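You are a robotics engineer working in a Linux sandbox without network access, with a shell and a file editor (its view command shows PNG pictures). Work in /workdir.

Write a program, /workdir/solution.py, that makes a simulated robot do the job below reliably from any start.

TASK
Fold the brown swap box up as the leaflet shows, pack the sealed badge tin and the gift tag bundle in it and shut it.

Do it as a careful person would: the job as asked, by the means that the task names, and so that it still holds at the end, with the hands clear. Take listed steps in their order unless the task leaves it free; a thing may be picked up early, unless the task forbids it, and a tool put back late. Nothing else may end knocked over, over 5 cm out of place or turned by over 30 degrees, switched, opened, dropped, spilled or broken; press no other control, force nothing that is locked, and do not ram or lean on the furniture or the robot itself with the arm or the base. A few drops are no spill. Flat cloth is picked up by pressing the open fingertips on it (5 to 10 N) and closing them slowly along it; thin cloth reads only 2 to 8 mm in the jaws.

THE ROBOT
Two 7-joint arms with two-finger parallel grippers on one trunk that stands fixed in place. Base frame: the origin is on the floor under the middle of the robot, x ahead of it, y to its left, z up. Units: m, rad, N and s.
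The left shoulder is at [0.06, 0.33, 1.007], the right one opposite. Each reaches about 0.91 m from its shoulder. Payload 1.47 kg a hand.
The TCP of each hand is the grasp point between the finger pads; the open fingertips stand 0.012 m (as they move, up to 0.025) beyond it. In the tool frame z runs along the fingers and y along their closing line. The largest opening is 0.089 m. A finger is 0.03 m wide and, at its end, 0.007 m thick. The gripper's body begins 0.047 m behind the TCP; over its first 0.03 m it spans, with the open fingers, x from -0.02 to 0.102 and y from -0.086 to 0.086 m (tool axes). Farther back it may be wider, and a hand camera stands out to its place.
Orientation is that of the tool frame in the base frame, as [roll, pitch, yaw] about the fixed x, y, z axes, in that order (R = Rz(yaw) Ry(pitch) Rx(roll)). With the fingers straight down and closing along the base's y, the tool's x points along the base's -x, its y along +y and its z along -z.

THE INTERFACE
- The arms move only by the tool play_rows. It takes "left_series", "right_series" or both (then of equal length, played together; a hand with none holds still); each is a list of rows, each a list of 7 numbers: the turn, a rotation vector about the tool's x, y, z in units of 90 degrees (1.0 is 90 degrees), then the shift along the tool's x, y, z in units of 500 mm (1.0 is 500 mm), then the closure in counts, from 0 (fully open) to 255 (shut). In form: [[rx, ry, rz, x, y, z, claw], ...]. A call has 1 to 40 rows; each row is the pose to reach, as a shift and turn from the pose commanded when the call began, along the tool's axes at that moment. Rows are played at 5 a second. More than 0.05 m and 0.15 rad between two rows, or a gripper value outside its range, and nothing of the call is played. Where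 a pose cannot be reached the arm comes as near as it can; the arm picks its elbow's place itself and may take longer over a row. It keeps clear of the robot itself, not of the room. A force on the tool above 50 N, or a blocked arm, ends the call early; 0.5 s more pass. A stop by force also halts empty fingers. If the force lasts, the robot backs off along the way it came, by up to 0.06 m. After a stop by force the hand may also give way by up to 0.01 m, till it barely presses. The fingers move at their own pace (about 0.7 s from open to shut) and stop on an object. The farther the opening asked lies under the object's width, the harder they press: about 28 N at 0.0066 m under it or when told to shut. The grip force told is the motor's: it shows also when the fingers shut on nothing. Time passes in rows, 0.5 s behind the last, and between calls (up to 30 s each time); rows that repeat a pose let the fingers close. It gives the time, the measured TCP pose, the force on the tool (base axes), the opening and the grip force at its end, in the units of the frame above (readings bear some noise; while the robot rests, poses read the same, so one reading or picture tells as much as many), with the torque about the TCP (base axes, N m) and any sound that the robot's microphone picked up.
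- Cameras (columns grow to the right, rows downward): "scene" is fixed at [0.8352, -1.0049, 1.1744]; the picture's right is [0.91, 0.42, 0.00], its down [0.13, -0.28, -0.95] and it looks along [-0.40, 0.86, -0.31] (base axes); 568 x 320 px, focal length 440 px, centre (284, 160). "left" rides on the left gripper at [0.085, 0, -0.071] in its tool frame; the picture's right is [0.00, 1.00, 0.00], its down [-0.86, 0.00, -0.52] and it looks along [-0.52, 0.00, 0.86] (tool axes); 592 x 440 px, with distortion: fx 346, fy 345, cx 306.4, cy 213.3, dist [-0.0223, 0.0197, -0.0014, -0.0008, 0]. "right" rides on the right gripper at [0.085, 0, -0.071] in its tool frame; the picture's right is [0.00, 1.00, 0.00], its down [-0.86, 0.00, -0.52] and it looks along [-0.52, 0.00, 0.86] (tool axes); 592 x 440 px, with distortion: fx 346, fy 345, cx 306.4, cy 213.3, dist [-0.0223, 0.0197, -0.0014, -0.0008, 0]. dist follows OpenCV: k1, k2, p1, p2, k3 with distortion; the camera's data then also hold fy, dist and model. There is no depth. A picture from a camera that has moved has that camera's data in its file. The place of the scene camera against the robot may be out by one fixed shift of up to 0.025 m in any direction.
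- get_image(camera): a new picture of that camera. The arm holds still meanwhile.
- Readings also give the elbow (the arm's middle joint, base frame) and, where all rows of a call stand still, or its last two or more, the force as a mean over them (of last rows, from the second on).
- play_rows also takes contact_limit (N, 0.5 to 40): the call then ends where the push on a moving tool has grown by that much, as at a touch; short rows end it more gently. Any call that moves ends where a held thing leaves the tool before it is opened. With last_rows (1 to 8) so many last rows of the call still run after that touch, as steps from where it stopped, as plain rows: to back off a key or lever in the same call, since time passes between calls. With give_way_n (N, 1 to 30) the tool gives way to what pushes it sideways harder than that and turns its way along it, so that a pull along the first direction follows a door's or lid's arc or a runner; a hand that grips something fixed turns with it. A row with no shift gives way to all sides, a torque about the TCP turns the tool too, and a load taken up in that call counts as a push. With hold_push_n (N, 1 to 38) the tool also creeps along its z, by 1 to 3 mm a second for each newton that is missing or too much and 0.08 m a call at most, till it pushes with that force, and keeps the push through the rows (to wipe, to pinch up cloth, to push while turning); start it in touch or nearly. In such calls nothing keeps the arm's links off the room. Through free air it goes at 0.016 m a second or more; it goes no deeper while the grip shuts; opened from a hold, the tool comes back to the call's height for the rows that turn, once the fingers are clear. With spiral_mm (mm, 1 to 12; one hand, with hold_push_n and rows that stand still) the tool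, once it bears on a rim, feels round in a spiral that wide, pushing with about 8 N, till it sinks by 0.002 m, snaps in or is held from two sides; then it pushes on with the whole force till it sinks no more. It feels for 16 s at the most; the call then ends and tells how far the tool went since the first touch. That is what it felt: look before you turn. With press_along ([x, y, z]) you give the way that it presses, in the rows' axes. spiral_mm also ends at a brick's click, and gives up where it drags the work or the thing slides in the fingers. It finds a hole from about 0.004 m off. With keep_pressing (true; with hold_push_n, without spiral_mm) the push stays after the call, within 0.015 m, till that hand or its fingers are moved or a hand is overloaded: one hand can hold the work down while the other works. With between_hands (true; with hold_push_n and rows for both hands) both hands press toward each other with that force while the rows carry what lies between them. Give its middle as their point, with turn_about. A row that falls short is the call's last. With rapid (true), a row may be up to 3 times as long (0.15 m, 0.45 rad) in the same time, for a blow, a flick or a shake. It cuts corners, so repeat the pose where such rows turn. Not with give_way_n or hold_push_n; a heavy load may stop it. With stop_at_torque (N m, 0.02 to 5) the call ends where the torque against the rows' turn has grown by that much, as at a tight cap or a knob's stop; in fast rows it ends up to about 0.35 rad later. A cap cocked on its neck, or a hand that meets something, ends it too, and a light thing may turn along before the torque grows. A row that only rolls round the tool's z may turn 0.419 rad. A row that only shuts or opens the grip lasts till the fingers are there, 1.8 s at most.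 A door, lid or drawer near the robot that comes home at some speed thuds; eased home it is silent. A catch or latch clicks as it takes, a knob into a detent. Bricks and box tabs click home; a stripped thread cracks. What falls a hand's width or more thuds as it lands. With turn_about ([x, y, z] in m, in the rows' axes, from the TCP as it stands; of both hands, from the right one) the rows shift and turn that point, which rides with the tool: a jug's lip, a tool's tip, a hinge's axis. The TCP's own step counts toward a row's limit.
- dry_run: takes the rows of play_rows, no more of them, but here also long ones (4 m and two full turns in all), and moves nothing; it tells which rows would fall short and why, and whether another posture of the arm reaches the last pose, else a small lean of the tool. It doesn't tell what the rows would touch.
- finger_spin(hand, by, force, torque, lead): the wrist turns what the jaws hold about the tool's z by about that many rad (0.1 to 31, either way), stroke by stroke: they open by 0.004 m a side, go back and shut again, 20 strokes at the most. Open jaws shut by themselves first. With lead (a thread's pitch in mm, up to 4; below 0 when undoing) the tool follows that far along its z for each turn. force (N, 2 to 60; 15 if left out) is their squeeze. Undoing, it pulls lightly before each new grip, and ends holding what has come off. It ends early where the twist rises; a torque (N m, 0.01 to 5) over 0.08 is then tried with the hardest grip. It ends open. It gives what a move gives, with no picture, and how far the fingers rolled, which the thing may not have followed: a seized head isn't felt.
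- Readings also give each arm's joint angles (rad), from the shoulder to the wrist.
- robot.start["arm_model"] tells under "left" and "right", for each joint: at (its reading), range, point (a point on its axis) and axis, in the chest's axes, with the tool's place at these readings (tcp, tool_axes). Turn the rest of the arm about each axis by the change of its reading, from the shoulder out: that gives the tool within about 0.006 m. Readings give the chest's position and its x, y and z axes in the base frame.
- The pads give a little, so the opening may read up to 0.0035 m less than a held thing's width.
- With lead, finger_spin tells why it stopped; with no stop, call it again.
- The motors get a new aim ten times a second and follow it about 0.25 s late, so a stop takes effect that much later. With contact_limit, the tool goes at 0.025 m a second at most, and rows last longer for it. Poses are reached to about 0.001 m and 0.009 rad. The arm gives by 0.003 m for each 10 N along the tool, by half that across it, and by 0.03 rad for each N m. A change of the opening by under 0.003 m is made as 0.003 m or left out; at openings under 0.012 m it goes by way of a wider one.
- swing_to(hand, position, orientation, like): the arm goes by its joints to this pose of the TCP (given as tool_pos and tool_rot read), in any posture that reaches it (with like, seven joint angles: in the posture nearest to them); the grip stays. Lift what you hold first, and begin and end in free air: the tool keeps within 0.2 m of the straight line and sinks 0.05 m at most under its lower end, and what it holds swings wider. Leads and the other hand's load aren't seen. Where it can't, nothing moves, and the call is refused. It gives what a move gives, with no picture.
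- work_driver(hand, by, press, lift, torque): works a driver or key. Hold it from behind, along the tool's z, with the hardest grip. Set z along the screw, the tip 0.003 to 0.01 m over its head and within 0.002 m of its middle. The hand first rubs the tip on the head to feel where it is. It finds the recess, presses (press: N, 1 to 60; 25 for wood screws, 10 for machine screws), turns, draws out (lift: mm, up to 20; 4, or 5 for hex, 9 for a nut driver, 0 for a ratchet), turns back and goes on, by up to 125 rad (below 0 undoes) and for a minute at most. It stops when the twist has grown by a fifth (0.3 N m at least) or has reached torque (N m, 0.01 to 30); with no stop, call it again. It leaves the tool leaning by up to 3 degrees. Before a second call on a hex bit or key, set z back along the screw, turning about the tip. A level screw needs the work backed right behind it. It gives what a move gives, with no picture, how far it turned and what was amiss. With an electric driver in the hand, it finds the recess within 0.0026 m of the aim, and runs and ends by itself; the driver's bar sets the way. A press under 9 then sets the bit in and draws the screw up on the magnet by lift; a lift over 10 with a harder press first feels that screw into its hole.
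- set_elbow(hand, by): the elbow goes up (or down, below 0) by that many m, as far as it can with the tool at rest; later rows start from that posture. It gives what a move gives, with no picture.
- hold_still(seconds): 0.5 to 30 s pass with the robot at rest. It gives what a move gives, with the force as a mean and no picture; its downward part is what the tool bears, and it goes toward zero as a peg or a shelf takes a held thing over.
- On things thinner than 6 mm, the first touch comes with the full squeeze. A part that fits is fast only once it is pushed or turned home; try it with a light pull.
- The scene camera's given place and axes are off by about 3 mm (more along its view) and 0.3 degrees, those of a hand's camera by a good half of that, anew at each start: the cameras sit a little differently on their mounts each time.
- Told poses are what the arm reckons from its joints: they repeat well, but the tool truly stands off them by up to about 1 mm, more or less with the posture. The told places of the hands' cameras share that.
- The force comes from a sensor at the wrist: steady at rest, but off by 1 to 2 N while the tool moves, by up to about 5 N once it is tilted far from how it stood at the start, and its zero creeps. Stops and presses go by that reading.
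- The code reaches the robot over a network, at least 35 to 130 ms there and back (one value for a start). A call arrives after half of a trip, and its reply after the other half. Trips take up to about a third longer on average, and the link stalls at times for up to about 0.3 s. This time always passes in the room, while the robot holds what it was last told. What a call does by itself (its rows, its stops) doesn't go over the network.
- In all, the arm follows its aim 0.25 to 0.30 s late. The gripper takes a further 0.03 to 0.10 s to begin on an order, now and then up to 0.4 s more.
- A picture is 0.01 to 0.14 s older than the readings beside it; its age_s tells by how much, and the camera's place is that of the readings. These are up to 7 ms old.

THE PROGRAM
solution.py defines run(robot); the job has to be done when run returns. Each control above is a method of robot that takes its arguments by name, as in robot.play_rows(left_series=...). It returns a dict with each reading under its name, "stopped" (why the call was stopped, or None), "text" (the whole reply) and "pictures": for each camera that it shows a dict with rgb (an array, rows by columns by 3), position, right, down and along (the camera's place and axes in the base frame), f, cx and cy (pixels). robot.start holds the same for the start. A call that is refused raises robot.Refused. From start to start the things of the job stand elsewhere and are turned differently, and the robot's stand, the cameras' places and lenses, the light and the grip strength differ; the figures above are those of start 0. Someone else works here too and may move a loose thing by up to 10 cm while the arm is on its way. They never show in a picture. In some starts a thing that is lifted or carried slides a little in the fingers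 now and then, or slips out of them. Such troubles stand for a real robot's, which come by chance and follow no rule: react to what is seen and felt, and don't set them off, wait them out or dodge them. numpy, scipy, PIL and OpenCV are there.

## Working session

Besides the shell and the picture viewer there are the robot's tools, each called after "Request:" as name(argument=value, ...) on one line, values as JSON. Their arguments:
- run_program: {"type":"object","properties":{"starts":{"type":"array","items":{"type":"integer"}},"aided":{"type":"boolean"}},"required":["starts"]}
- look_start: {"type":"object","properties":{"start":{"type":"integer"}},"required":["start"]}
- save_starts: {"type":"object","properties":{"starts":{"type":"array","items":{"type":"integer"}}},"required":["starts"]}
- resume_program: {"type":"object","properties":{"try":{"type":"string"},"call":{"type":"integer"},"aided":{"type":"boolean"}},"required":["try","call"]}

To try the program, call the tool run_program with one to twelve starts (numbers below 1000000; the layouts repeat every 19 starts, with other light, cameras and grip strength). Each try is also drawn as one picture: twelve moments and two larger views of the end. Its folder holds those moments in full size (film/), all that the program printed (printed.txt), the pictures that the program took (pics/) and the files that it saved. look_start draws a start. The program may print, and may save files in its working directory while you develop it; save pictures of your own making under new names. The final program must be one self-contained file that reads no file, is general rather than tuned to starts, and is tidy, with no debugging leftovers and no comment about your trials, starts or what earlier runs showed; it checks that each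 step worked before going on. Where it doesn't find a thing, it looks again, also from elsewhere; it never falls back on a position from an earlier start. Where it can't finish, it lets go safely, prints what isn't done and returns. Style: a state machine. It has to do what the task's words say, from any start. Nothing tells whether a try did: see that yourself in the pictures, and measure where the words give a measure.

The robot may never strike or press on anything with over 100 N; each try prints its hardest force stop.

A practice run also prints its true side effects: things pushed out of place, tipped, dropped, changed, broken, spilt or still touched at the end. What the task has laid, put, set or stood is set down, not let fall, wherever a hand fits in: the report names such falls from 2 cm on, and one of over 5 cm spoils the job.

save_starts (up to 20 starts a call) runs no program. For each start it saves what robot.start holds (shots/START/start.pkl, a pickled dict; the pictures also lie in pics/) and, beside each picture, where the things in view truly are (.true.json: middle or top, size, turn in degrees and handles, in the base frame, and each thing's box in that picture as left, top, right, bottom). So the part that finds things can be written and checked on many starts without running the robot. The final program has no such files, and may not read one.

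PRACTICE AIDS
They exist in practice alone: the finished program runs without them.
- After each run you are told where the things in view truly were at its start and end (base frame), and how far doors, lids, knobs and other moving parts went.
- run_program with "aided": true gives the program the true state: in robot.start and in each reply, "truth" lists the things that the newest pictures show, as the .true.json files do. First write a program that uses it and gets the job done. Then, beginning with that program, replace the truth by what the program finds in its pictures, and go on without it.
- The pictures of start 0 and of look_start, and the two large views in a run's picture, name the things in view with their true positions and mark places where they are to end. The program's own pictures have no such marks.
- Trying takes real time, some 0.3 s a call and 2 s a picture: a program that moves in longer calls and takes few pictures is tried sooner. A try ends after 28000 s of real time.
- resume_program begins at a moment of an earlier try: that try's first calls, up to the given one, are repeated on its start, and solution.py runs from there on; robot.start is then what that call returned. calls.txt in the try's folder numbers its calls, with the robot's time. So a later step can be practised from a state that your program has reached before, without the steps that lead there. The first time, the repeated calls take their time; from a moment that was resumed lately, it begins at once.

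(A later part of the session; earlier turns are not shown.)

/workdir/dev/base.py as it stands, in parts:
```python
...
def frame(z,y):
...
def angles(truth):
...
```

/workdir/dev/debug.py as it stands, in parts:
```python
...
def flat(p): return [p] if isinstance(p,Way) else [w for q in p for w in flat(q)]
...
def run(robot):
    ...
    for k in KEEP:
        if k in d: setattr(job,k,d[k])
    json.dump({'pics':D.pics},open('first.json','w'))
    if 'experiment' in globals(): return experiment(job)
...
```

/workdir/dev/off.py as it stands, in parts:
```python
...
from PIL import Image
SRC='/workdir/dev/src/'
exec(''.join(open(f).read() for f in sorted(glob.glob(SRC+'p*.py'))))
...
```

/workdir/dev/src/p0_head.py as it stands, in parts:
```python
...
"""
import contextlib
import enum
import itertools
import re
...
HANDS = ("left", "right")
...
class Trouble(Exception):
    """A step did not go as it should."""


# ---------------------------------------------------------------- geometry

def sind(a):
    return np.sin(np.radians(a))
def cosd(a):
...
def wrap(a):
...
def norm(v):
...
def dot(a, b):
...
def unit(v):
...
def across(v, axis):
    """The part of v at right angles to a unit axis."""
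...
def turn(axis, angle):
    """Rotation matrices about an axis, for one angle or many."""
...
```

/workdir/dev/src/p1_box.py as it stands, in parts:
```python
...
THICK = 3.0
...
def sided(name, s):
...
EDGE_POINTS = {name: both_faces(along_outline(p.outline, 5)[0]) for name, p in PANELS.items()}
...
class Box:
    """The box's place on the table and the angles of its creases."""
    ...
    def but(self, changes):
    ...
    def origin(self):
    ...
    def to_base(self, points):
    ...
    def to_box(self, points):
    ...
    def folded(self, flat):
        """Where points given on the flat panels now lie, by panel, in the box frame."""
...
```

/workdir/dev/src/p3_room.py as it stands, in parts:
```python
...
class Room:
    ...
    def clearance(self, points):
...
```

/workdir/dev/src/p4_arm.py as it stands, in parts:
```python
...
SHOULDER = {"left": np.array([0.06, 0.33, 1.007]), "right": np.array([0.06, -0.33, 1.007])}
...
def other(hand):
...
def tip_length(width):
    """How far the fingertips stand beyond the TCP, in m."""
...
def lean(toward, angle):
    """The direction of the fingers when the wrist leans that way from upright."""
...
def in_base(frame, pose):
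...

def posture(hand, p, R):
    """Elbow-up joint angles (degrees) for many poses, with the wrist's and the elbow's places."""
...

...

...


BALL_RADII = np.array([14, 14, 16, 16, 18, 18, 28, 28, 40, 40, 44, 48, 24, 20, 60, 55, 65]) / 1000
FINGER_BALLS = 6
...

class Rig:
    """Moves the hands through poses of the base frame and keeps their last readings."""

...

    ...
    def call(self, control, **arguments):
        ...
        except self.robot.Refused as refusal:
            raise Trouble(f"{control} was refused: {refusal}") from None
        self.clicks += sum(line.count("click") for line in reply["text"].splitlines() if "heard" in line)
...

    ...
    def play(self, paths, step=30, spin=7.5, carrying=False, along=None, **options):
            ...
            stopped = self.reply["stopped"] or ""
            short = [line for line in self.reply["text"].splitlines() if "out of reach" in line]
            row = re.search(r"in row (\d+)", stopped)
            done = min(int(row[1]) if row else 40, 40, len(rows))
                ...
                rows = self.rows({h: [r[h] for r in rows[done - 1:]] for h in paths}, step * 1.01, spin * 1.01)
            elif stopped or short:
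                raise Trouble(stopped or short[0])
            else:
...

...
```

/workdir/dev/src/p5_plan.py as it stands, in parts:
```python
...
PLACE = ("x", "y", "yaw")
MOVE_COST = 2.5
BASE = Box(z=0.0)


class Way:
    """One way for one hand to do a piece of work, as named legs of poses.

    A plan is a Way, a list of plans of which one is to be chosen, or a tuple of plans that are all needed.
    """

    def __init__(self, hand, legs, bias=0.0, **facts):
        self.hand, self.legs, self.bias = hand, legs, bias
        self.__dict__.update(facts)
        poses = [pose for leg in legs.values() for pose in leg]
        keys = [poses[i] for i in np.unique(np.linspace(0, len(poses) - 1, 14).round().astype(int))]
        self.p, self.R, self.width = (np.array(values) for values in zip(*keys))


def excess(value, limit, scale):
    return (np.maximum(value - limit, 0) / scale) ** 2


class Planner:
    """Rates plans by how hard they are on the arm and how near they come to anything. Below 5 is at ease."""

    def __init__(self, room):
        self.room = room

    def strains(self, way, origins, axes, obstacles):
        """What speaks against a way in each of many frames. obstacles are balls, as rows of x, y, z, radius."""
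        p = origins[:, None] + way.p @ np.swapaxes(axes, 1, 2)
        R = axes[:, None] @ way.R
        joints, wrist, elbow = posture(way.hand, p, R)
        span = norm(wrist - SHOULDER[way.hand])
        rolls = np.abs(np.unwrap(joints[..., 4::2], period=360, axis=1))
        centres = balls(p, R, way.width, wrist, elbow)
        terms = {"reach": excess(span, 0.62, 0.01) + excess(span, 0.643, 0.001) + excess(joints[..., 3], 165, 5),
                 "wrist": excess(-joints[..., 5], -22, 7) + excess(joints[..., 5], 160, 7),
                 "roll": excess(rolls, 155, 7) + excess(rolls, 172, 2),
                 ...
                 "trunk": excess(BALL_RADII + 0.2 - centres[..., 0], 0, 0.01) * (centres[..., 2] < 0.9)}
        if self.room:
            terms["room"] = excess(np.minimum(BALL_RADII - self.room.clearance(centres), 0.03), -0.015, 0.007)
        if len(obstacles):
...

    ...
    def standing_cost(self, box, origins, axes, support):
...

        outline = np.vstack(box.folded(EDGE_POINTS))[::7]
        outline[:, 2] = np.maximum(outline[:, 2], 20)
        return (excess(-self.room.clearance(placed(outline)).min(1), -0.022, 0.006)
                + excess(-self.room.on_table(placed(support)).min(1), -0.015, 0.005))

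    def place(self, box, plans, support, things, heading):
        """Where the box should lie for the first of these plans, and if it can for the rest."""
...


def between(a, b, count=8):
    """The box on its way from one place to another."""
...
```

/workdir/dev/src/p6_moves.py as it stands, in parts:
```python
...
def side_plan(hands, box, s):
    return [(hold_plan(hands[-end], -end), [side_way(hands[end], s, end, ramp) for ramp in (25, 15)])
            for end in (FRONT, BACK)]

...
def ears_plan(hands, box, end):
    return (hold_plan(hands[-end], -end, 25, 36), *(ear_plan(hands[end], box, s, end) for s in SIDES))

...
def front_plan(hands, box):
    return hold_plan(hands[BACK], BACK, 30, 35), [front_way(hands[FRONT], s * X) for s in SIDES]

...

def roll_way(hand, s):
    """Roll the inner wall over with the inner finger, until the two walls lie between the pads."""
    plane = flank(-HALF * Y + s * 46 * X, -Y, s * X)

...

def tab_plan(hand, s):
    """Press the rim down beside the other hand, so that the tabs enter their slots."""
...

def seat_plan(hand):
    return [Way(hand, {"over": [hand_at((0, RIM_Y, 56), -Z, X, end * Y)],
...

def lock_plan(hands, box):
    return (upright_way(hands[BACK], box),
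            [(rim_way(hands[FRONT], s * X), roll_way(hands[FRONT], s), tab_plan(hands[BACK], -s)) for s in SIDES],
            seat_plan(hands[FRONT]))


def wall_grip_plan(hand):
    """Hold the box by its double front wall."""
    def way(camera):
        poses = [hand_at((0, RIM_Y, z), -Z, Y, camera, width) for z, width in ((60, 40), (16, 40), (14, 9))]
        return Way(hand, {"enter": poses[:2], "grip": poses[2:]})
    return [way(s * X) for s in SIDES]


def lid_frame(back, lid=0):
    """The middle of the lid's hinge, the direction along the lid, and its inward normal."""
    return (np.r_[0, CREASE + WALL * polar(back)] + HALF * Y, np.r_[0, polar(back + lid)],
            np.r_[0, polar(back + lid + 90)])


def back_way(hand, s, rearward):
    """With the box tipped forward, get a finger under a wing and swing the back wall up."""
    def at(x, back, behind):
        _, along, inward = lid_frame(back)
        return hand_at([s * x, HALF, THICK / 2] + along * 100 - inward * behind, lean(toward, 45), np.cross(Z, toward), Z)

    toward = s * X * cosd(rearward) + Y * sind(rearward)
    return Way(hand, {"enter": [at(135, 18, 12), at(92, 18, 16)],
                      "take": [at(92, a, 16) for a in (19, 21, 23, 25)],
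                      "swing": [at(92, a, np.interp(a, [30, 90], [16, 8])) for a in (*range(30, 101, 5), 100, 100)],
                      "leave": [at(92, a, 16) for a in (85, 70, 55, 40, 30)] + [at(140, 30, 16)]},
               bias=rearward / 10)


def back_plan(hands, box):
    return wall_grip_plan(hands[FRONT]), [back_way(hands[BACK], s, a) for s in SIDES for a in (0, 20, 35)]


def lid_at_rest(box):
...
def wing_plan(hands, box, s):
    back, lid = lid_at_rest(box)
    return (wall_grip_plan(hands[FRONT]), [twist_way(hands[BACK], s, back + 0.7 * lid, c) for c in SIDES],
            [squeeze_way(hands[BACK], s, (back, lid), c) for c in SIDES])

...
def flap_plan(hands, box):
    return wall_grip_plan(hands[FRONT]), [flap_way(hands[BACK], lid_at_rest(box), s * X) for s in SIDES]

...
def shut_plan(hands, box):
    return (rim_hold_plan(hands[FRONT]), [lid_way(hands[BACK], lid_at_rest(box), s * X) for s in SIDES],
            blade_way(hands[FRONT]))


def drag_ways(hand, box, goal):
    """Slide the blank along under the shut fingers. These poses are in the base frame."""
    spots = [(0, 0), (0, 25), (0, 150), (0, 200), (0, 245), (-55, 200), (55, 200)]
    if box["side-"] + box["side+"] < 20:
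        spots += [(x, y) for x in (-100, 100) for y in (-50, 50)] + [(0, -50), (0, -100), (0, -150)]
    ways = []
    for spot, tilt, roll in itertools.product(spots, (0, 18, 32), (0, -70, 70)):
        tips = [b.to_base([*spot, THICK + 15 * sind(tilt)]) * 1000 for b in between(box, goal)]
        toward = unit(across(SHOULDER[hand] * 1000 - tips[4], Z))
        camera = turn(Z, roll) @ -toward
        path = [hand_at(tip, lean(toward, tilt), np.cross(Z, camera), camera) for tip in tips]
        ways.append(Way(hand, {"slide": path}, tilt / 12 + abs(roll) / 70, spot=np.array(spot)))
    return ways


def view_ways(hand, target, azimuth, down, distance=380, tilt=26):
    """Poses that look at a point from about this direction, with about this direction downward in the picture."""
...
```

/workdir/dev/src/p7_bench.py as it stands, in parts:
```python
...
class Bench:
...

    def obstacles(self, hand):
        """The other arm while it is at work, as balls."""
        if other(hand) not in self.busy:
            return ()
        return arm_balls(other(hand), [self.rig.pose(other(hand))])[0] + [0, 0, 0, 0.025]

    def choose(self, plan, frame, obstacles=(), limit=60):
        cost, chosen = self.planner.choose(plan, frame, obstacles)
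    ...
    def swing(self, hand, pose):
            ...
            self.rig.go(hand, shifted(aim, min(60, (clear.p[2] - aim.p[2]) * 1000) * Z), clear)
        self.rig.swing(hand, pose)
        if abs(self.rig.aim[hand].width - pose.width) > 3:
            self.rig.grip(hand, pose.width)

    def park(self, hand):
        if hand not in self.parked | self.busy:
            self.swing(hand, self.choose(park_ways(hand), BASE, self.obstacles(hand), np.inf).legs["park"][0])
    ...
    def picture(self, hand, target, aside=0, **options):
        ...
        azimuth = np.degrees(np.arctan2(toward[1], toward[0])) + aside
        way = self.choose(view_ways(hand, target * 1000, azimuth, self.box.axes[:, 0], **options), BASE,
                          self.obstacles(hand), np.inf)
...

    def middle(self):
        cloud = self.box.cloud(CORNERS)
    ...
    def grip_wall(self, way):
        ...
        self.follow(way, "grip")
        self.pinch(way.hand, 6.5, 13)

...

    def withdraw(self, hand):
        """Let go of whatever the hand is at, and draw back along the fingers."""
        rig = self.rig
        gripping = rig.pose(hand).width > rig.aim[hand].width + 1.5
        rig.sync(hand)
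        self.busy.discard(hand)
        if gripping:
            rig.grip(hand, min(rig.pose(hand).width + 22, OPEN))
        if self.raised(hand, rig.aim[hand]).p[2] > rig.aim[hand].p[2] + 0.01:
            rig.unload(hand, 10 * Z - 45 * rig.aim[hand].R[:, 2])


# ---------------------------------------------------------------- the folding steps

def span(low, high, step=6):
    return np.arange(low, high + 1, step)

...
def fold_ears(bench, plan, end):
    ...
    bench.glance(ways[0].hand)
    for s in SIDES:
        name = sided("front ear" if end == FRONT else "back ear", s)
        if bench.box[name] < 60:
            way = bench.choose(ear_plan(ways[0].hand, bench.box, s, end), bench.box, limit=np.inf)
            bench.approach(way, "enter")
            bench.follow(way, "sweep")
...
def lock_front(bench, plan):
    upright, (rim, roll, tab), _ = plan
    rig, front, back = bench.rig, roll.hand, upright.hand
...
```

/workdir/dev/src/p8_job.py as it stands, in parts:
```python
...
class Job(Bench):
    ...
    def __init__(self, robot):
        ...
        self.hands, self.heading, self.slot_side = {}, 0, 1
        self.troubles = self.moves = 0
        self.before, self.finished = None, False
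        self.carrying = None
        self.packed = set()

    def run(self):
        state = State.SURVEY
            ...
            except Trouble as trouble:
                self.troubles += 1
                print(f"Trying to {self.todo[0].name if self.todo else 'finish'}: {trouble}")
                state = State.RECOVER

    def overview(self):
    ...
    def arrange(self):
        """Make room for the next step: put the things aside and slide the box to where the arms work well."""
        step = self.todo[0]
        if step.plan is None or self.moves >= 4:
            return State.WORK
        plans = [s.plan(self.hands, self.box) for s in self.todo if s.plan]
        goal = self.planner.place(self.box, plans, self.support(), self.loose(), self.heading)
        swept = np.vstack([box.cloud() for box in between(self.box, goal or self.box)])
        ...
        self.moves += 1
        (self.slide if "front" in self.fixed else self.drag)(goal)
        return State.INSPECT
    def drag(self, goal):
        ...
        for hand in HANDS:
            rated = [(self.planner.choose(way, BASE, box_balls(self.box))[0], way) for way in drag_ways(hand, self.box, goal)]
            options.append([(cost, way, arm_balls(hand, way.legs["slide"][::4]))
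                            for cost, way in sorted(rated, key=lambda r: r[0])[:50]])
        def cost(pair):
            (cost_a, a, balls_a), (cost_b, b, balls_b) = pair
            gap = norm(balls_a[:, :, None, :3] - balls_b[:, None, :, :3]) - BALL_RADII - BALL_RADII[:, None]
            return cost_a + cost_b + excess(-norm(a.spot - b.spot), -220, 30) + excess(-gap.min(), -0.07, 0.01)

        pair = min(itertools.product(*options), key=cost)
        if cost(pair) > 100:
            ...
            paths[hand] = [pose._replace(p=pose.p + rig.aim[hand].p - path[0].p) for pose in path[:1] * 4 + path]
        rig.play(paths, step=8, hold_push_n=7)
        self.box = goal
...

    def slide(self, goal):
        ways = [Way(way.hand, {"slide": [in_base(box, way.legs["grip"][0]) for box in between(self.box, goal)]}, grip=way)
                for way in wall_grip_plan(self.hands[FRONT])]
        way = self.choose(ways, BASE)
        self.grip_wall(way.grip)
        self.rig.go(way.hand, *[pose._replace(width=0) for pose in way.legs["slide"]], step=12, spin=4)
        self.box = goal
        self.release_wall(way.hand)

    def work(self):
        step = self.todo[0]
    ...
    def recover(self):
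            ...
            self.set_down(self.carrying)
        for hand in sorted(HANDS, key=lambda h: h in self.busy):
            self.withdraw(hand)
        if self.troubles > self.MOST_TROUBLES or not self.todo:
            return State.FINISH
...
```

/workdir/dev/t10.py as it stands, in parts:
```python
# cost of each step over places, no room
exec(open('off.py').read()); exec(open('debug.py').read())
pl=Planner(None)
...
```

View /workdir/runs/060_start8/film.png

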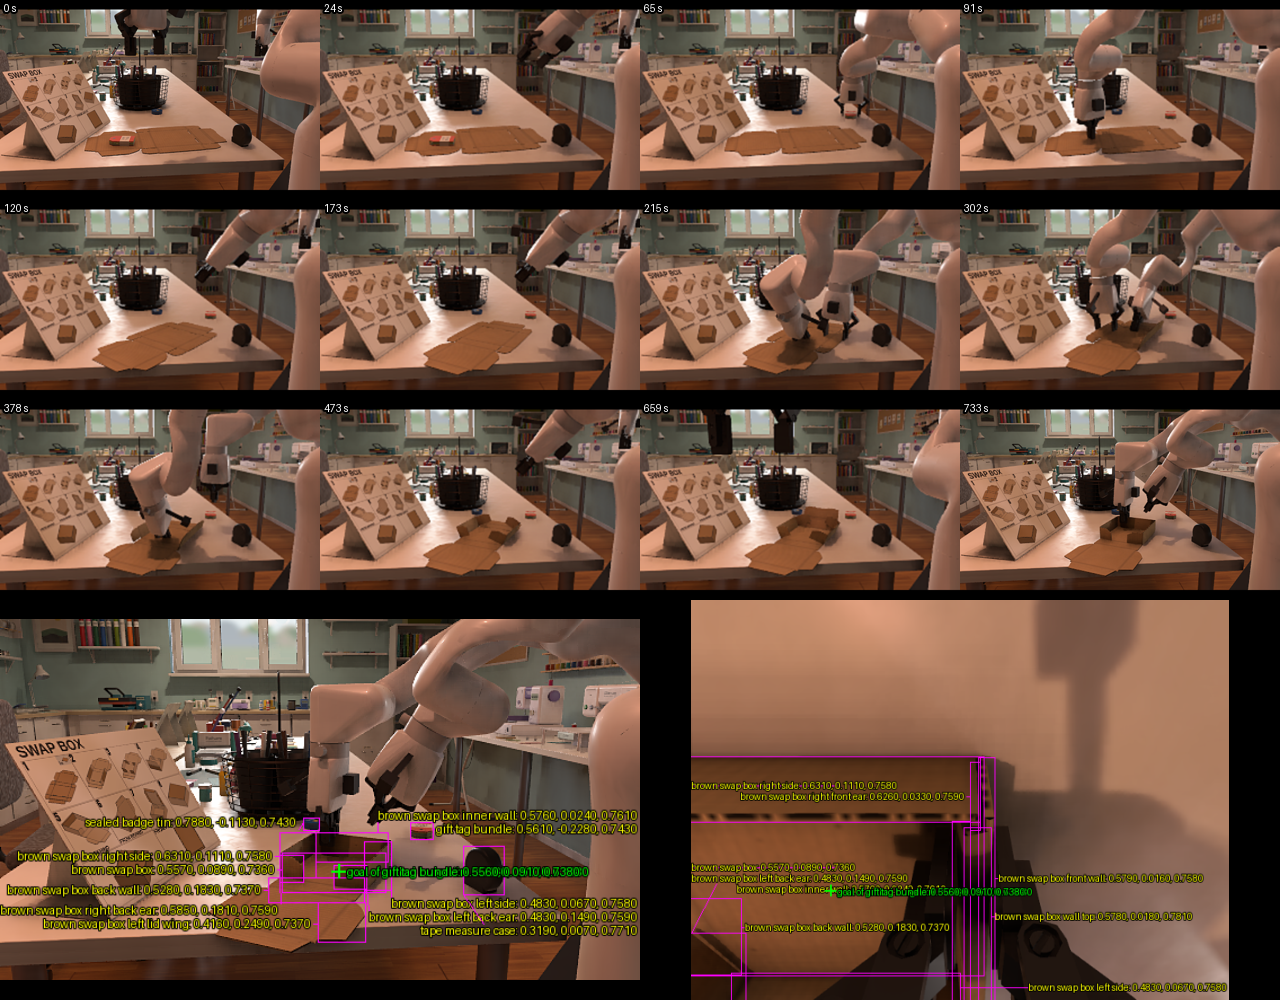

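```bash
cd /workdir/dev
cat > ed.py <<'EOF'
def sub(f,a,b,n=1):
    f='/workdir/dev/'+f; s=open(f).read(); assert a in s,(f,a); open(f,'w').write(s.replace(a,b) if n==0 else s.replace(a,b,n))
def cut(f,a,b,new):
    f='/workdir/dev/'+f; s=open(f).read(); i=s.index(a); j=s.index(b,i+1) if b else len(s); open(f,'w').write(s[:i]+new+s[j:])
P0,P1,P2,P3,P4,P5,P6,P7,P8=['src/'+n+'.py' for n in ('p0_head','p1_box','p2_vision','p3_room','p4_arm','p5_plan','p6_moves','p7_bench','p8_job')]
EOF
python3 - <<'EOF'
exec(open('ed.py').read())
cut(P4,'BALL_RADII =','class Rig:','''BALL_RADII = np.array([14, 14, 16, 16, 18, 18, 28, 28, 24, 20, 40, 40, 44, 48, 60, 50, 52, 55, 65, 60, 65]) / 1000
FINGER_BALLS = 6


def balls(hand, p, R, width):
    """Centres of the balls that stand for fingers, camera, gripper and arm, with the arm's joint angles."""
    joints, wrist, elbow = posture(hand, p, R)
    local = []
    for w in width:
        tip = tip_length(w) * 1000
        pairs = [(w / 2 + 6, tip - 10), (w / 2 + 8, tip - 35), (36 + 0.37 * w, tip - 66), (26, -70)]
        local.append([(0, s * y, z) for y, z in pairs for s in (-1, 1)]
                     + [(92, 0, -83), (55, 0, -110), (0, -18, -115), (0, 18, -115), (0, 0, -165), (0, 0, -225)])
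    gripper = p[..., None, :] + np.array(local) / 1000 @ np.swapaxes(R, -1, -2)
    arm = [*np.linspace(wrist, elbow, 5), (elbow + SHOULDER[hand]) / 2, 0 * elbow + SHOULDER[hand]]
    return np.concatenate([gripper, np.stack(arm, -2)], -2), joints, wrist


def arm_balls(hand, poses):
    """The balls of one arm at each of these poses, as x, y, z and radius."""
    centres = balls(hand, *(np.array(values) for values in zip(*poses)))[0]
    return np.concatenate([centres, np.broadcast_to(BALL_RADII[:, None], (*centres.shape[:2], 1))], -1)


def arms_gap(a, b):
    """The least distance between two arms, given the centres of their balls."""
    squares = dot(a, a)[..., None] + dot(b, b)[..., None, :] - 2 * a @ np.swapaxes(b, -1, -2)
    return (np.sqrt(np.abs(squares)) - BALL_RADII - BALL_RADII[:, None]).min((-1, -2))


''')
sub(P4,'''raise Trouble(f"{control} was refused: {refusal}") from None''','''raise OutOfReach(f"{control} was refused: {refusal}") from None''')
sub(P4,'''            short = [line for line in self.reply["text"].splitlines() if "out of reach" in line]
''','''            short = [line for line in self.reply["text"].splitlines() if "out of reach" in line]
''')
sub(P4,'''            elif stopped or short:
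                raise Trouble(stopped or short[0])''','''            elif stopped:
                raise Trouble(stopped)
            elif short and max(map(float, re.findall(r"short by ([\\d.]+) m", short[0])), default=1) > 0.003:
                raise OutOfReach(short[0])''')
sub(P0,'''    """A step did not go as it should."""
''','''    """A step did not go as it should."""


class OutOfReach(Trouble):
    """An arm could not get to a pose."""
''')
cut(P5,'class Way:','def excess','''class Way:
    """One way for one hand to do a piece of work, as named legs of poses.

    A plan is a Way, a list of plans of which one is to be chosen, or a tuple of plans that are all needed.
    """

    partner = None

    def __init__(self, hand, legs, bias=0.0, **facts):
        self.hand, self.legs, self.bias = hand, legs, bias
        self.__dict__.update(facts)
        poses = [pose for leg in legs.values() for pose in leg]
        keys = [poses[i] for i in np.unique(np.linspace(0, len(poses) - 1, 14).round().astype(int))]
        self.p, self.R, self.width = (np.array(values) for values in zip(*keys))

    def balls(self, origins, axes, keys=slice(None)):
        return balls(self.hand, origins[:, None] + self.p[keys] @ np.swapaxes(axes, 1, 2), axes[:, None] @ self.R[keys],
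                     self.width[keys])


def beside(partner, plan):
    """The plan, done while the other hand stays at the end of its way."""
    if not isinstance(plan, Way):
        return type(plan)(beside(partner, part) for part in plan)
    way = copy.copy(plan)
    way.partner = partner
    return way


def held(holds, *work):
    return [(hold, *beside(hold, work)) for hold in holds]


''')
sub(P0,'import contextlib\n','import contextlib\nimport copy\n')
cut(P5,'''        p = origins[:, None] + way.p''','''        terms = {"reach"''','''        centres, joints, wrist = way.balls(origins, axes)
        span = norm(wrist - SHOULDER[way.hand])
        rolls = np.abs(np.unwrap(joints[..., 4::2], period=360, axis=1))
''')
sub(P5,'''"wrist": excess(-joints[..., 5], -22, 7) +''','''"wrist": excess(-joints[..., 5], -22, 7) +''')
sub(P5,'''        if self.room:
''','''        if way.partner:
            gap = arms_gap(centres, way.partner.balls(origins, axes, slice(-1, None))[0])
            terms["arms"] = excess(-gap, -ARMS_APART, 0.005)
        if self.room:
''')
sub(P5,'MOVE_COST = 2.5\n','MOVE_COST = 4\nARMS_APART = 0.035\n')
cut(P5,'    def place(','def between','''    def place(self, box, plans, support, things, heading, shunned):
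        """A better place for the box, for the first of these plans and if it can for the rest; None if it may stay."""
        grid = np.mgrid[0.3:0.72:0.015, -0.5:0.25:0.015, heading - 56:heading + 57:7].reshape(3, -1).T
        places = np.vstack([[box["x"], box["y"], box["yaw"]], grid])
        origins, axes = np.c_[places[:, :2], np.full(len(places), box["z"])], turn(Z, places[:, 2])

        def distance(other_box):
            return 15 * norm(origins - other_box.origin) + np.abs(wrap(places[:, 2] - other_box["yaw"])) / 25

        total = self.standing_cost(box, origins, axes, support) + sum(20 * (distance(b) < 0.6) for b in shunned)
        stay = total[0] + excess(abs(wrap(box["yaw"] - heading)), 60, 4) + self.choose(plans[0], box)[0]
        if stay < MOVE_COST:
            return None
        total += distance(box)
        alive = 1 + np.argsort(total[1:])[:2500]
        total[alive] += self.cost(plans[0], origins[alive], axes[alive])
        now = total - distance(box)
        alive = alive[now[alive] < stay - MOVE_COST / 2]
        if not len(alive):
            return None
        alive = alive[np.argsort(total[alive])[:400]]
        for k, plan in enumerate(plans[1:6]):
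            total[alive] += 0.4 * 0.85 ** k * np.minimum(self.cost(plan, origins[alive], axes[alive]), 10)
        outline = self.outline(box)
        start = min(self.room.clearance(box.to_base(outline)).min(), 0.012)
        for i in alive:
            swept = np.vstack([b.to_base(outline) for b in between(box, box.but(dict(zip(PLACE, places[i]))))])
            total[i] += excess(-self.room.clearance(swept).min(), -start, 0.004)
            total[i] += sum(1.5 * (thing.gap(swept) < 0.03) for thing in things)
        return box.but(dict(zip(PLACE, places[alive[np.argmin(total[alive])]])))

    @staticmethod
    def outline(box):
        points = np.vstack(box.folded(EDGE_POINTS))[::7]
        return np.c_[points[:, :2], np.maximum(points[:, 2], 20)]


''')
sub(P5,'''        outline = np.vstack(box.folded(EDGE_POINTS))[::7]
        outline[:, 2] = np.maximum(outline[:, 2], 20)
        return (excess(-self.room.clearance(placed(outline))''','''        return (excess(-self.room.clearance(placed(self.outline(box)))''')
sub(P6,'''    return [(hold_plan(hands[-end], -end), [side_way(hands[end], s, end, ramp) for ramp in (25, 15)])
            for end in (FRONT, BACK)]''','''    return [held(hold_plan(hands[-end], -end), [side_way(hands[end], s, end, ramp) for ramp in (25, 15)])
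            for end in (FRONT, BACK)]''')
sub(P6,'''return (hold_plan(hands[-end], -end, 25, 36), *(ear_plan(hands[end], box, s, end) for s in SIDES))''','''return held(hold_plan(hands[-end], -end, 25, 36), *(ear_plan(hands[end], box, s, end) for s in SIDES))''')
sub(P6,'''return hold_plan(hands[BACK], BACK, 30, 35), [front_way(hands[FRONT], s * X) for s in SIDES]''','''return held(hold_plan(hands[BACK], BACK, 30, 35), [front_way(hands[FRONT], s * X) for s in SIDES])''')
sub(P6,'''def roll_way(hand, s):''','''def roll_way(hand, s, camera):''')
sub(P6,'''flank(-HALF * Y + s * 46 * X, -Y, s * X)''','''flank(-HALF * Y + s * 48 * X, -Y, camera)''')
cut(P6,'def tab_plan','def seat_plan','''def tab_way(hand, s, rearward):
    """Press the rim down beside the other hand, so that the tabs enter their slots."""
    toward, tilt = s * X * cosd(rearward) + Y * sind(rearward), 30 + rearward / 7

    def at(y, z):
        return hand_at([s * 54, y, z + 6 * sind(tilt)] - 5 * toward, lean(toward, tilt), toward, Y)

    return Way(hand, {"over": [at(30, 95), at(RIM_Y, 75), at(RIM_Y, 54)], "down": [at(RIM_Y, 44)]})


''')
cut(P6,'def lock_plan','def lid_frame','''def lock_plan(hands, box):
    upright = upright_way(hands[BACK], box)
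    rolls = [(s, roll_way(hands[FRONT], s, camera * X)) for s in SIDES for camera in SIDES]
    return (upright, beside(upright, [rim_way(hands[FRONT], s * X) for s in SIDES]),
            [(beside(upright, roll), beside(roll, [tab_way(hands[BACK], -s, a) for a in (0, 35, 60)])) for s, roll in rolls],
            seat_plan(hands[FRONT]))


def grip_ways(hand, foot, outward, angle, thick):
    """Take hold of a standing wall from above."""
    up = outward * cosd(angle) + Z * sind(angle)
    ways = []
    for s in SIDES:
        poses = [hand_at(foot + up * high, -up, outward, s * np.cross(Z, outward), width)
                 for high, width in ((62, 56), (16, 56), (14, thick))]
        ways.append(Way(hand, {"enter": poses[:2], "grip": poses[2:]}, thick=thick))
    return ways


def wall_grip_plan(hand):
    return grip_ways(hand, RIM_Y * Y, -Y, 90, 9)


def slide_ways(box, goal):
    """Slide the box by any wall that stands. The leg 'slide' is in the base frame."""
    grips = []
    for hand in HANDS:
        for s in SIDES:
            side = box[sided("side", s)]
            for angle in (side, 88) if side > 50 else ():
                grips += grip_ways(hand, s * HALF * X + Z * THICK / 2, s * X, angle, 3)
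        if box["inner"] > 80:
            grips += wall_grip_plan(hand)
    return [Way(grip.hand, {"slide": [in_base(b, grip.legs["grip"][0]._replace(width=0)) for b in between(box, goal)]},
                grip=grip) for grip in grips]


''')
sub(P6,'''return wall_grip_plan(hands[FRONT]), [back_way(hands[BACK], s, a) for s in SIDES for a in (0, 20, 35)]''','''return held(wall_grip_plan(hands[FRONT]), [back_way(hands[BACK], s, a) for s in SIDES for a in (0, 20, 35)])''')
sub(P6,'''    return (wall_grip_plan(hands[FRONT]), [twist_way(hands[BACK], s, back + 0.7 * lid, c) for c in SIDES],
            [squeeze_way(hands[BACK], s, (back, lid), c) for c in SIDES])''','''    return held(wall_grip_plan(hands[FRONT]), [twist_way(hands[BACK], s, back + 0.7 * lid, c) for c in SIDES],
                [squeeze_way(hands[BACK], s, (back, lid), c) for c in SIDES])''')
sub(P6,'''return wall_grip_plan(hands[FRONT]), [flap_way(hands[BACK], lid_at_rest(box), s * X) for s in SIDES]''','''return held(wall_grip_plan(hands[FRONT]), [flap_way(hands[BACK], lid_at_rest(box), s * X) for s in SIDES])''')
sub(P6,'''    return (rim_hold_plan(hands[FRONT]), [lid_way(hands[BACK], lid_at_rest(box), s * X) for s in SIDES],
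            blade_way(hands[FRONT]))''','''    blade = blade_way(hands[FRONT])
    return (rim_hold_plan(hands[FRONT]), beside(blade, [lid_way(hands[BACK], lid_at_rest(box), s * X) for s in SIDES]),
            blade)''')
cut(P6,'def drag_ways','def view_ways','''def drag_ways(hand, box, goal):
    """Slide the flat blank along under the shut fingers. These poses are in the base frame."""
    spots = [(0, y) for y in range(-150, 251, 50)] + [(x, y) for x in (-100, 100) for y in (-90, 0, 90)]
    stages = between(box, goal)
    ways = []
    for spot, tilt, roll in itertools.product(spots, (0, 18, 32), (0, -70, 70)):
        toward = unit(stages[4].to_box(SHOULDER[hand]) * [1, 1, 0] - [*spot, 0])
        camera = turn(Z, roll) @ -toward
        pose = hand_at([*spot, THICK + 15 * sind(tilt)], lean(toward, tilt), np.cross(Z, camera), camera)
        ways.append(Way(hand, {"slide": [in_base(b, pose) for b in stages]}, tilt / 12 + abs(roll) / 70, spot=np.array(spot)))
    return ways


''')
cut(P7,'    def obstacles(','    def choose(','''    def obstacles(self, hand):
        """The other arm, at its work or parked, as balls."""
        pose = self.rig.pose(other(hand)) if other(hand) in self.busy else park_ways(other(hand))[0].legs["park"][0]
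        return arm_balls(other(hand), [pose])[0] + [0, 0, 0, ARMS_APART]

''')
sub(P7,'''        self.rig.swing(hand, pose)
''','''        try:
            self.rig.swing(hand, pose)
        except OutOfReach:
            self.rig.swing(hand, halfway(hand, self.rig.aim[hand], pose))
            self.rig.swing(hand, pose)
''')
sub(P4,'''def posture(''','''def halfway(hand, a, b):
    """An easy pose between two others, high up on an arc about the shoulder."""
    spokes = across(np.array([a.p, b.p]) - SHOULDER[hand], Z)
    ahead = unit(unit(spokes).sum(0))
    tip = across(SHOULDER[hand], Z) + ahead * np.clip(norm(spokes).mean(), 0.35, 0.5) + Z * max(a.p[2], b.p[2], 1.02)
    return hand_at(tip * 1000, -Z, np.cross(Z, ahead), ahead, a.width)


def posture(''')
cut(P7,'''        way = self.choose(view_ways''','    def middle','''        ways = view_ways(hand, target * 1000, azimuth, self.box.axes[:, 0], **options)
        for _ in range(4):
            way = self.choose(ways, BASE, self.obstacles(hand), np.inf)
            with contextlib.suppress(OutOfReach):
                self.fly(hand, way.legs["view"][0])
                return self.rig.view(hand)
            ways = [w for w in ways if norm(w.p[0] - way.p[0]) > 0.05]
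        raise Trouble(f"the {hand} hand finds no place to look from")

''')
sub(P7,'self.pinch(way.hand, 6.5, 13)','self.pinch(way.hand, way.thick - 2.2, way.thick + 4)')
cut(P7,'    def withdraw','# ---------------------------------------------------------------- the folding steps','''    def withdraw(self, hand):
        """Let go of whatever the hand is at, and draw back along the fingers or else as the arm can."""
        rig = self.rig
        rig.sync(hand)
        self.busy.discard(hand)
        if 1.5 < rig.pose(hand).width < 65:
            rig.grip(hand, rig.pose(hand).width + 22)
        if self.raised(hand, rig.aim[hand]).p[2] > rig.aim[hand].p[2] + 0.01:
            homeward = unit(across(SHOULDER[hand] - rig.aim[hand].p, Z))
            for by in (10 * Z - 45 * rig.aim[hand].R[:, 2], 50 * Z, 30 * Z + 50 * homeward):
                with contextlib.suppress(OutOfReach):
                    rig.unload(hand, by)
                    return


''')
sub(P7,'''    upright, (rim, roll, tab), _ = plan''','''    upright, rim, (roll, tab), _ = plan''')
sub(P7,'''    for s in SIDES:
        name = sided("front ear" if end == FRONT else "back ear", s)
        if bench.box[name] < 60:
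            way = bench.choose(ear_plan(ways[0].hand, bench.box, s, end), bench.box, limit=np.inf)
''','''    for s, way in zip(SIDES, ways):
        name = sided("front ear" if end == FRONT else "back ear", s)
        if bench.box[name] < 60:
''')
sub(P8,'''        step = self.todo[0]
        if step.plan is None or''','''        step = self.todo[0]
        if step.plan is None or''')
sub(P8,'self.loose(), self.heading)','self.loose(), self.heading, self.shunned)')
sub(P8,'''        self.packed = set()
''','''        self.packed = set()
        self.shunned = []
''')
sub(P8,'''                self.troubles += 1
                print(f"Trying''','''                self.troubles += 1
                if isinstance(trouble, OutOfReach) and state is State.WORK:
                    self.shunned.append(self.box)
                print(f"Trying''')
sub(P8,'''            self.troubles = self.moves = 0
''','''            self.troubles, self.moves, self.shunned = 0, 0, []
''')
sub(P8,'(self.slide if "front" in self.fixed else self.drag)(goal)','(self.slide if max(self.box["side-"], self.box["side+"]) > 50 else self.drag)(goal)')
sub(P8,'''[(self.planner.choose(way, BASE, box_balls(self.box))[0], way) for way in drag_ways(hand, self.box, goal)]''','''[(self.planner.choose(way, BASE)[0], way) for way in drag_ways(hand, self.box, goal)]''')
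sub(P8,'''arm_balls(hand, way.legs["slide"][::4]))''','''arm_balls(hand, way.legs["slide"][::4])[..., :3])''')
cut(P8,'''            gap = norm(balls_a''','''        pair = min(''','''            return (cost_a + cost_b + excess(-norm(a.spot - b.spot), -260, 35)
                    + excess(-arms_gap(balls_a, balls_b).min(), -0.06, 0.008))

''')
sub(P8,'rig.play(paths, step=8, hold_push_n=7)','rig.play(paths, step=12, spin=5, hold_push_n=7)')
cut(P8,'    def slide(','    def work(','''    def slide(self, goal):
        way = self.choose(slide_ways(self.box, goal), BASE)
        self.grip_wall(way.grip)
        self.rig.go(way.hand, *way.legs["slide"], step=15, spin=5)
        self.box = goal
        self.release_wall(way.hand)

''')
sub(P8,'''        for hand in sorted(HANDS, key=lambda h: h in self.busy):
            self.withdraw(hand)''','''        for hand in sorted(HANDS, key=lambda h: h in self.busy):
            with contextlib.suppress(Trouble):
                self.withdraw(hand)''')
sub('debug.py',"        if k in d: setattr(job,k,d[k])\n","        if k in d: setattr(job,k,d[k])\n")
EOF
cat > t11.py <<'EOF'
exec(open('off.py').read()); exec(open('debug.py').read())
# calibrate the arms' gap on known cases
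def gap(a,b,box,keys=slice(None)):
    o,ax=box.origin[None],box.axes[None]
    return np.round(arms_gap(a.balls(o,ax,keys)[0],b.balls(o,ax,slice(-1,None))[0])[0]*1000).astype(int)
b8=Box(0.557,0.089,17)
roll=roll_way('right',1,X)
for a in (0,35,60): print('tab',a,gap(tab_way('left',-1,a),roll,b8),gap(tab_way('left',-1,a),roll,Box(0.53,0.0,-15)))
b=Box(0.553,0.015,-22); H={BACK:'left',FRONT:'right'}; pl=Planner(None)
for st in steps():
    if st.plan:
        if 'wing' in st.name or 'flap' in st.name or 'lid' in st.name: b=Box(0.52,0,-8)
        print(st.name,[int(gap(w,w.partner,b).min()) for w in flat(pl.choose(st.plan(H,b),b)[1]) if w.partner])
EOF
python3 t11.py;  python3 t10.py | grep -A4 -E "roll the|shut"
```

```text
tab 0 [ 60 -12  -3   2] [73 36 46 50]
tab 35 [79 31 26 21] [79 43 37 36]
tab 60 [83 20 21 19] [83 33 35 38]
fold the left side up [31]
fold the right side up [31]
fold the front ears in [56, 56]
fold the back ears in [57, 57]
raise the front wall [48]
roll the inner wall in [60, 65, 33]
press the tabs home []
raise the back wall [102]
fold the left wing [123, 159]
fold the right wing [72, 159]
fold the flap [74]
shut the lid [112]
## roll the inner wall in
 -45 ########### | ##xxx###### | ###xxoo#### | ##xxxoooo## | ###x#xxxxx# 1r:raise{wrist: 4} 2r:roll{wrist: 3}
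 -25 ...x####### | o.....o#### | xo......o## | xxo.......# | ooooo...... 
   0 xxxxxx##### | xxx##xooo## | oooooooo..o | oooooo..... | ooo......o# 3l:down{wrist: 3}
  25 ###xxx##### | xxxx####### | ooxxxxxx### | ..ooxxx#### | oo..ooox### 3l:down{roll: 7, arms: 7}
--
## shut the lid
 -45 x########## | #x######### | xoo######## | x#x######## | xox######## 1l:raise{reach: 8187} 2r:push{roll: 2}
 -25 ......##### | o......x### | o......o### | .......#### | ......x#### 
   0 .........## | ........... | ........... | ........... | ........... 
  25 #xoooo...x# | xooo......# | #xxo......o | #xx.......o | xo........# 
```

```bash
cd /workdir/dev; ls; wc -l src/*.py; cat build.sh; cat ed.py; cat src/p0*.py src/p1*.py
```

```text
base.py
build.sh
debug.py
e1.py
e10.py
e11.py
e12.py
e13.py
e14.py
e15.py
e16.py
e17.py
e18.py
e19.py
e2.py
e20.py
e21.py
e22.py
e23.py
e24.py
e25.py
e26.py
e27.py
e28.py
e29.py
e3.py
e30.py
e31.py
e32.py
e33.py
e34.py
e35.py
e36.py
e37.py
e38.py
e39.py
e4.py
e40.py
e41.py
e42.py
e43.py
e44.py
e5.py
e6.py
e7.py
e8.py
e9.py
ed.py
kin.py
lab.py
lay.py
mk.sh
mock.py
ms.py
off.py
show.py
sk.py
src
t1.py
t10.py
t11.py
t2.py
t3.py
t4.py
t5.py
t6.py
t7.py
t8.py
t9.py
vis.py
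   74 src/p0_head.py
  104 src/p1_box.py
  194 src/p2_vision.py
  113 src/p3_room.py
  224 src/p4_arm.py
  137 src/p5_plan.py
  421 src/p6_moves.py
  351 src/p7_bench.py
  350 src/p8_job.py
 1968 total
#!/bin/bash
# build.sh [debug]
cd /workdir/dev
cat src/p*.py > ../solution.py
[ "$1" = debug ] && cat debug.py >> ../solution.py
python3 -m py_compile ../solution.py && wc -l ../solution.py
def sub(f,a,b,n=1):
    f='/workdir/dev/'+f; s=open(f).read(); assert a in s,(f,a); open(f,'w').write(s.replace(a,b) if n==0 else s.replace(a,b,n))
def cut(f,a,b,new):
    f='/workdir/dev/'+f; s=open(f).read(); i=s.index(a); j=s.index(b,i+1) if b else len(s); open(f,'w').write(s[:i]+new+s[j:])
P0,P1,P2,P3,P4,P5,P6,P7,P8=['src/'+n+'.py' for n in ('p0_head','p1_box','p2_vision','p3_room','p4_arm','p5_plan','p6_moves','p7_bench','p8_job')]
"""Fold the swap box as its leaflet shows, pack the tin and the tags, and shut it.

Lengths on the box are in mm and angles in degrees; the base frame is in m. The box
frame has its origin under the middle of the box's floor, y toward the lid, z up.
"""
import contextlib
import copy
import enum
import itertools
import re
from collections import namedtuple
from functools import partial

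import cv2
import numpy as np
from scipy import ndimage
from scipy.spatial.transform import Rotation

HANDS = ("left", "right")
X, Y, Z = np.eye(3)
TABLE_Z = 0.735


class Trouble(Exception):
    """A step did not go as it should."""


class OutOfReach(Trouble):
    """An arm could not get to a pose."""


# ---------------------------------------------------------------- geometry

def sind(a):
    return np.sin(np.radians(a))


def cosd(a):
    return np.cos(np.radians(a))


def polar(a):
    return np.array([cosd(a), sind(a)])


def wrap(a):
    return (a + 180) % 360 - 180


def norm(v):
    return np.linalg.norm(v, axis=-1)


def dot(a, b):
    return (a * b).sum(-1)


def unit(v):
    v = np.asarray(v, float)
    return v / np.maximum(norm(v), 1e-9)[..., None]


def across(v, axis):
    """The part of v at right angles to a unit axis."""
    return v - axis * dot(v, axis)[..., None]


def turn(axis, angle):
    """Rotation matrices about an axis, for one angle or many."""
    return Rotation.from_rotvec(np.multiply.outer(np.radians(angle), axis)).as_matrix()


def rotvec(R):
    return Rotation.from_matrix(R).as_rotvec()


# ---------------------------------------------------------------- the blank

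Panel = namedtuple("Panel", "parent hinge outward outline")
THICK = 3.0


def _panels():
    """The flat blank. A name ending in - or + lies on that side of the box's x."""
    def both(*half):
        return np.array(list(half) + [(-x, y) for x, y in reversed(half)], float)

    panels = {
        "floor": Panel(None, 0, Z, both((76.5, -76.5), (76.5, 76.5))),
        "front": Panel("floor", 76.5, -Y, both((76.5, -76.5), (76.5, -119.6))),
        "rim": Panel("front", 119.6, -Y, both((74, -119.6), (74, -126.5))),
        "inner": Panel("rim", 126.5, -Y, both((73, -126.5), (70, -166.7), (60, -166.7),
                                              (58, -169.7), (26, -169.7), (24, -166.7))),
        "back": Panel("floor", 76.5, Y, both((76.5, 76.5), (76.5, 119.6))),
        "lid": Panel("back", 119.6, Y, both((72, 119.6), (72, 262.6))),
        "flap": Panel("lid", 262.6, Y, both((66, 262.6), (55, 296.4))),
    }
    halves = {
        "side": ("floor", 76.5, X, [(76.5, -73.2), (119.6, -73.2), (119.6, 73.2), (76.5, 73.2)]),
        "front ear": ("side", 73.2, -Y, [(78.5, -73.2), (117, -73.2), (117, -110), (107.5, -128.5),
                                         (78.5, -128.5)]),
        "back ear": ("side", 73.2, Y, [(78.5, 73.2), (117, 73.2), (117, 102), (107, 122.3), (78.5, 122.3)]),
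        "wing": ("lid", 72, X, [(72, 124), (82, 129), (93, 141), (106, 164), (106, 241), (72, 255)]),
    }
    for s in (-1, 1):
        for name, (parent, hinge, outward, outline) in halves.items():
            parent = parent if parent in panels else sided(parent, s)
            panels[sided(name, s)] = Panel(parent, hinge, outward * [s, 1, 1], np.array(outline) * [s, 1])
    return panels


def sided(name, s):
    return name + ("+" if s > 0 else "-")


def along_outline(outline, step):
    """Points spaced along a polygon, and the direction of its edge at each."""
    points, directions = [], []
    for a, b in zip(outline, np.roll(outline, -1, 0)):
        n = max(1, round(norm(b - a) / step))
        points += [a + (b - a) * (i + 0.5) / n for i in range(n)]
        directions += [unit(b - a)] * n
    return np.array(points), np.array(directions)


def both_faces(points):
    return np.vstack([np.c_[points, np.full(len(points), z)] for z in (0, THICK)])


PANELS = _panels()
HINGES = [name for name in PANELS if name != "floor"]
CORNERS = {name: both_faces(p.outline) for name, p in PANELS.items()}
EDGE_POINTS = {name: both_faces(along_outline(p.outline, 5)[0]) for name, p in PANELS.items()}
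EDGE_AHEAD = {name: both_faces(sum(along_outline(p.outline, 5))) for name, p in PANELS.items()}


class Box:
    """The box's place on the table and the angles of its creases."""

    def __init__(self, x=0.0, y=0.0, yaw=0.0, z=TABLE_Z, **angles):
        self.state = {"x": x, "y": y, "yaw": yaw, "z": z, **dict.fromkeys(HINGES, 0.0), **angles}

    def __getitem__(self, name):
        return self.state[name]

    def but(self, changes):
        return Box(**{**self.state, **changes})

    @property
    def origin(self):
        return np.array([self["x"], self["y"], self["z"]])

    @property
    def axes(self):
        return turn(Z, self["yaw"])

    def to_base(self, points):
        return self.origin + np.asarray(points) @ self.axes.T / 1000

    def to_box(self, points):
        return (points - self.origin) @ self.axes * 1000

    def folded(self, flat):
        """Where points given on the flat panels now lie, by panel, in the box frame."""
        frames = {None: (np.eye(3), np.zeros(3))}
        for name, panel in PANELS.items():
            R, t = frames[panel.parent]
            if panel.parent:
                n, a = panel.outward, self[name]
                fold = (np.eye(3) + (cosd(a) - 1) * (np.outer(n, n) + np.outer(Z, Z))
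                        + sind(a) * (np.outer(Z, n) - np.outer(n, Z)))
                pivot = n * panel.hinge + Z * THICK / 2
                R, t = R @ fold, t + R @ (pivot - fold @ pivot)
            frames[name] = R, t
        return [points @ frames[name][0].T + frames[name][1] for name, points in flat.items()]

    def cloud(self, flat=EDGE_POINTS):
        return self.to_base(np.vstack(self.folded(flat)))
```

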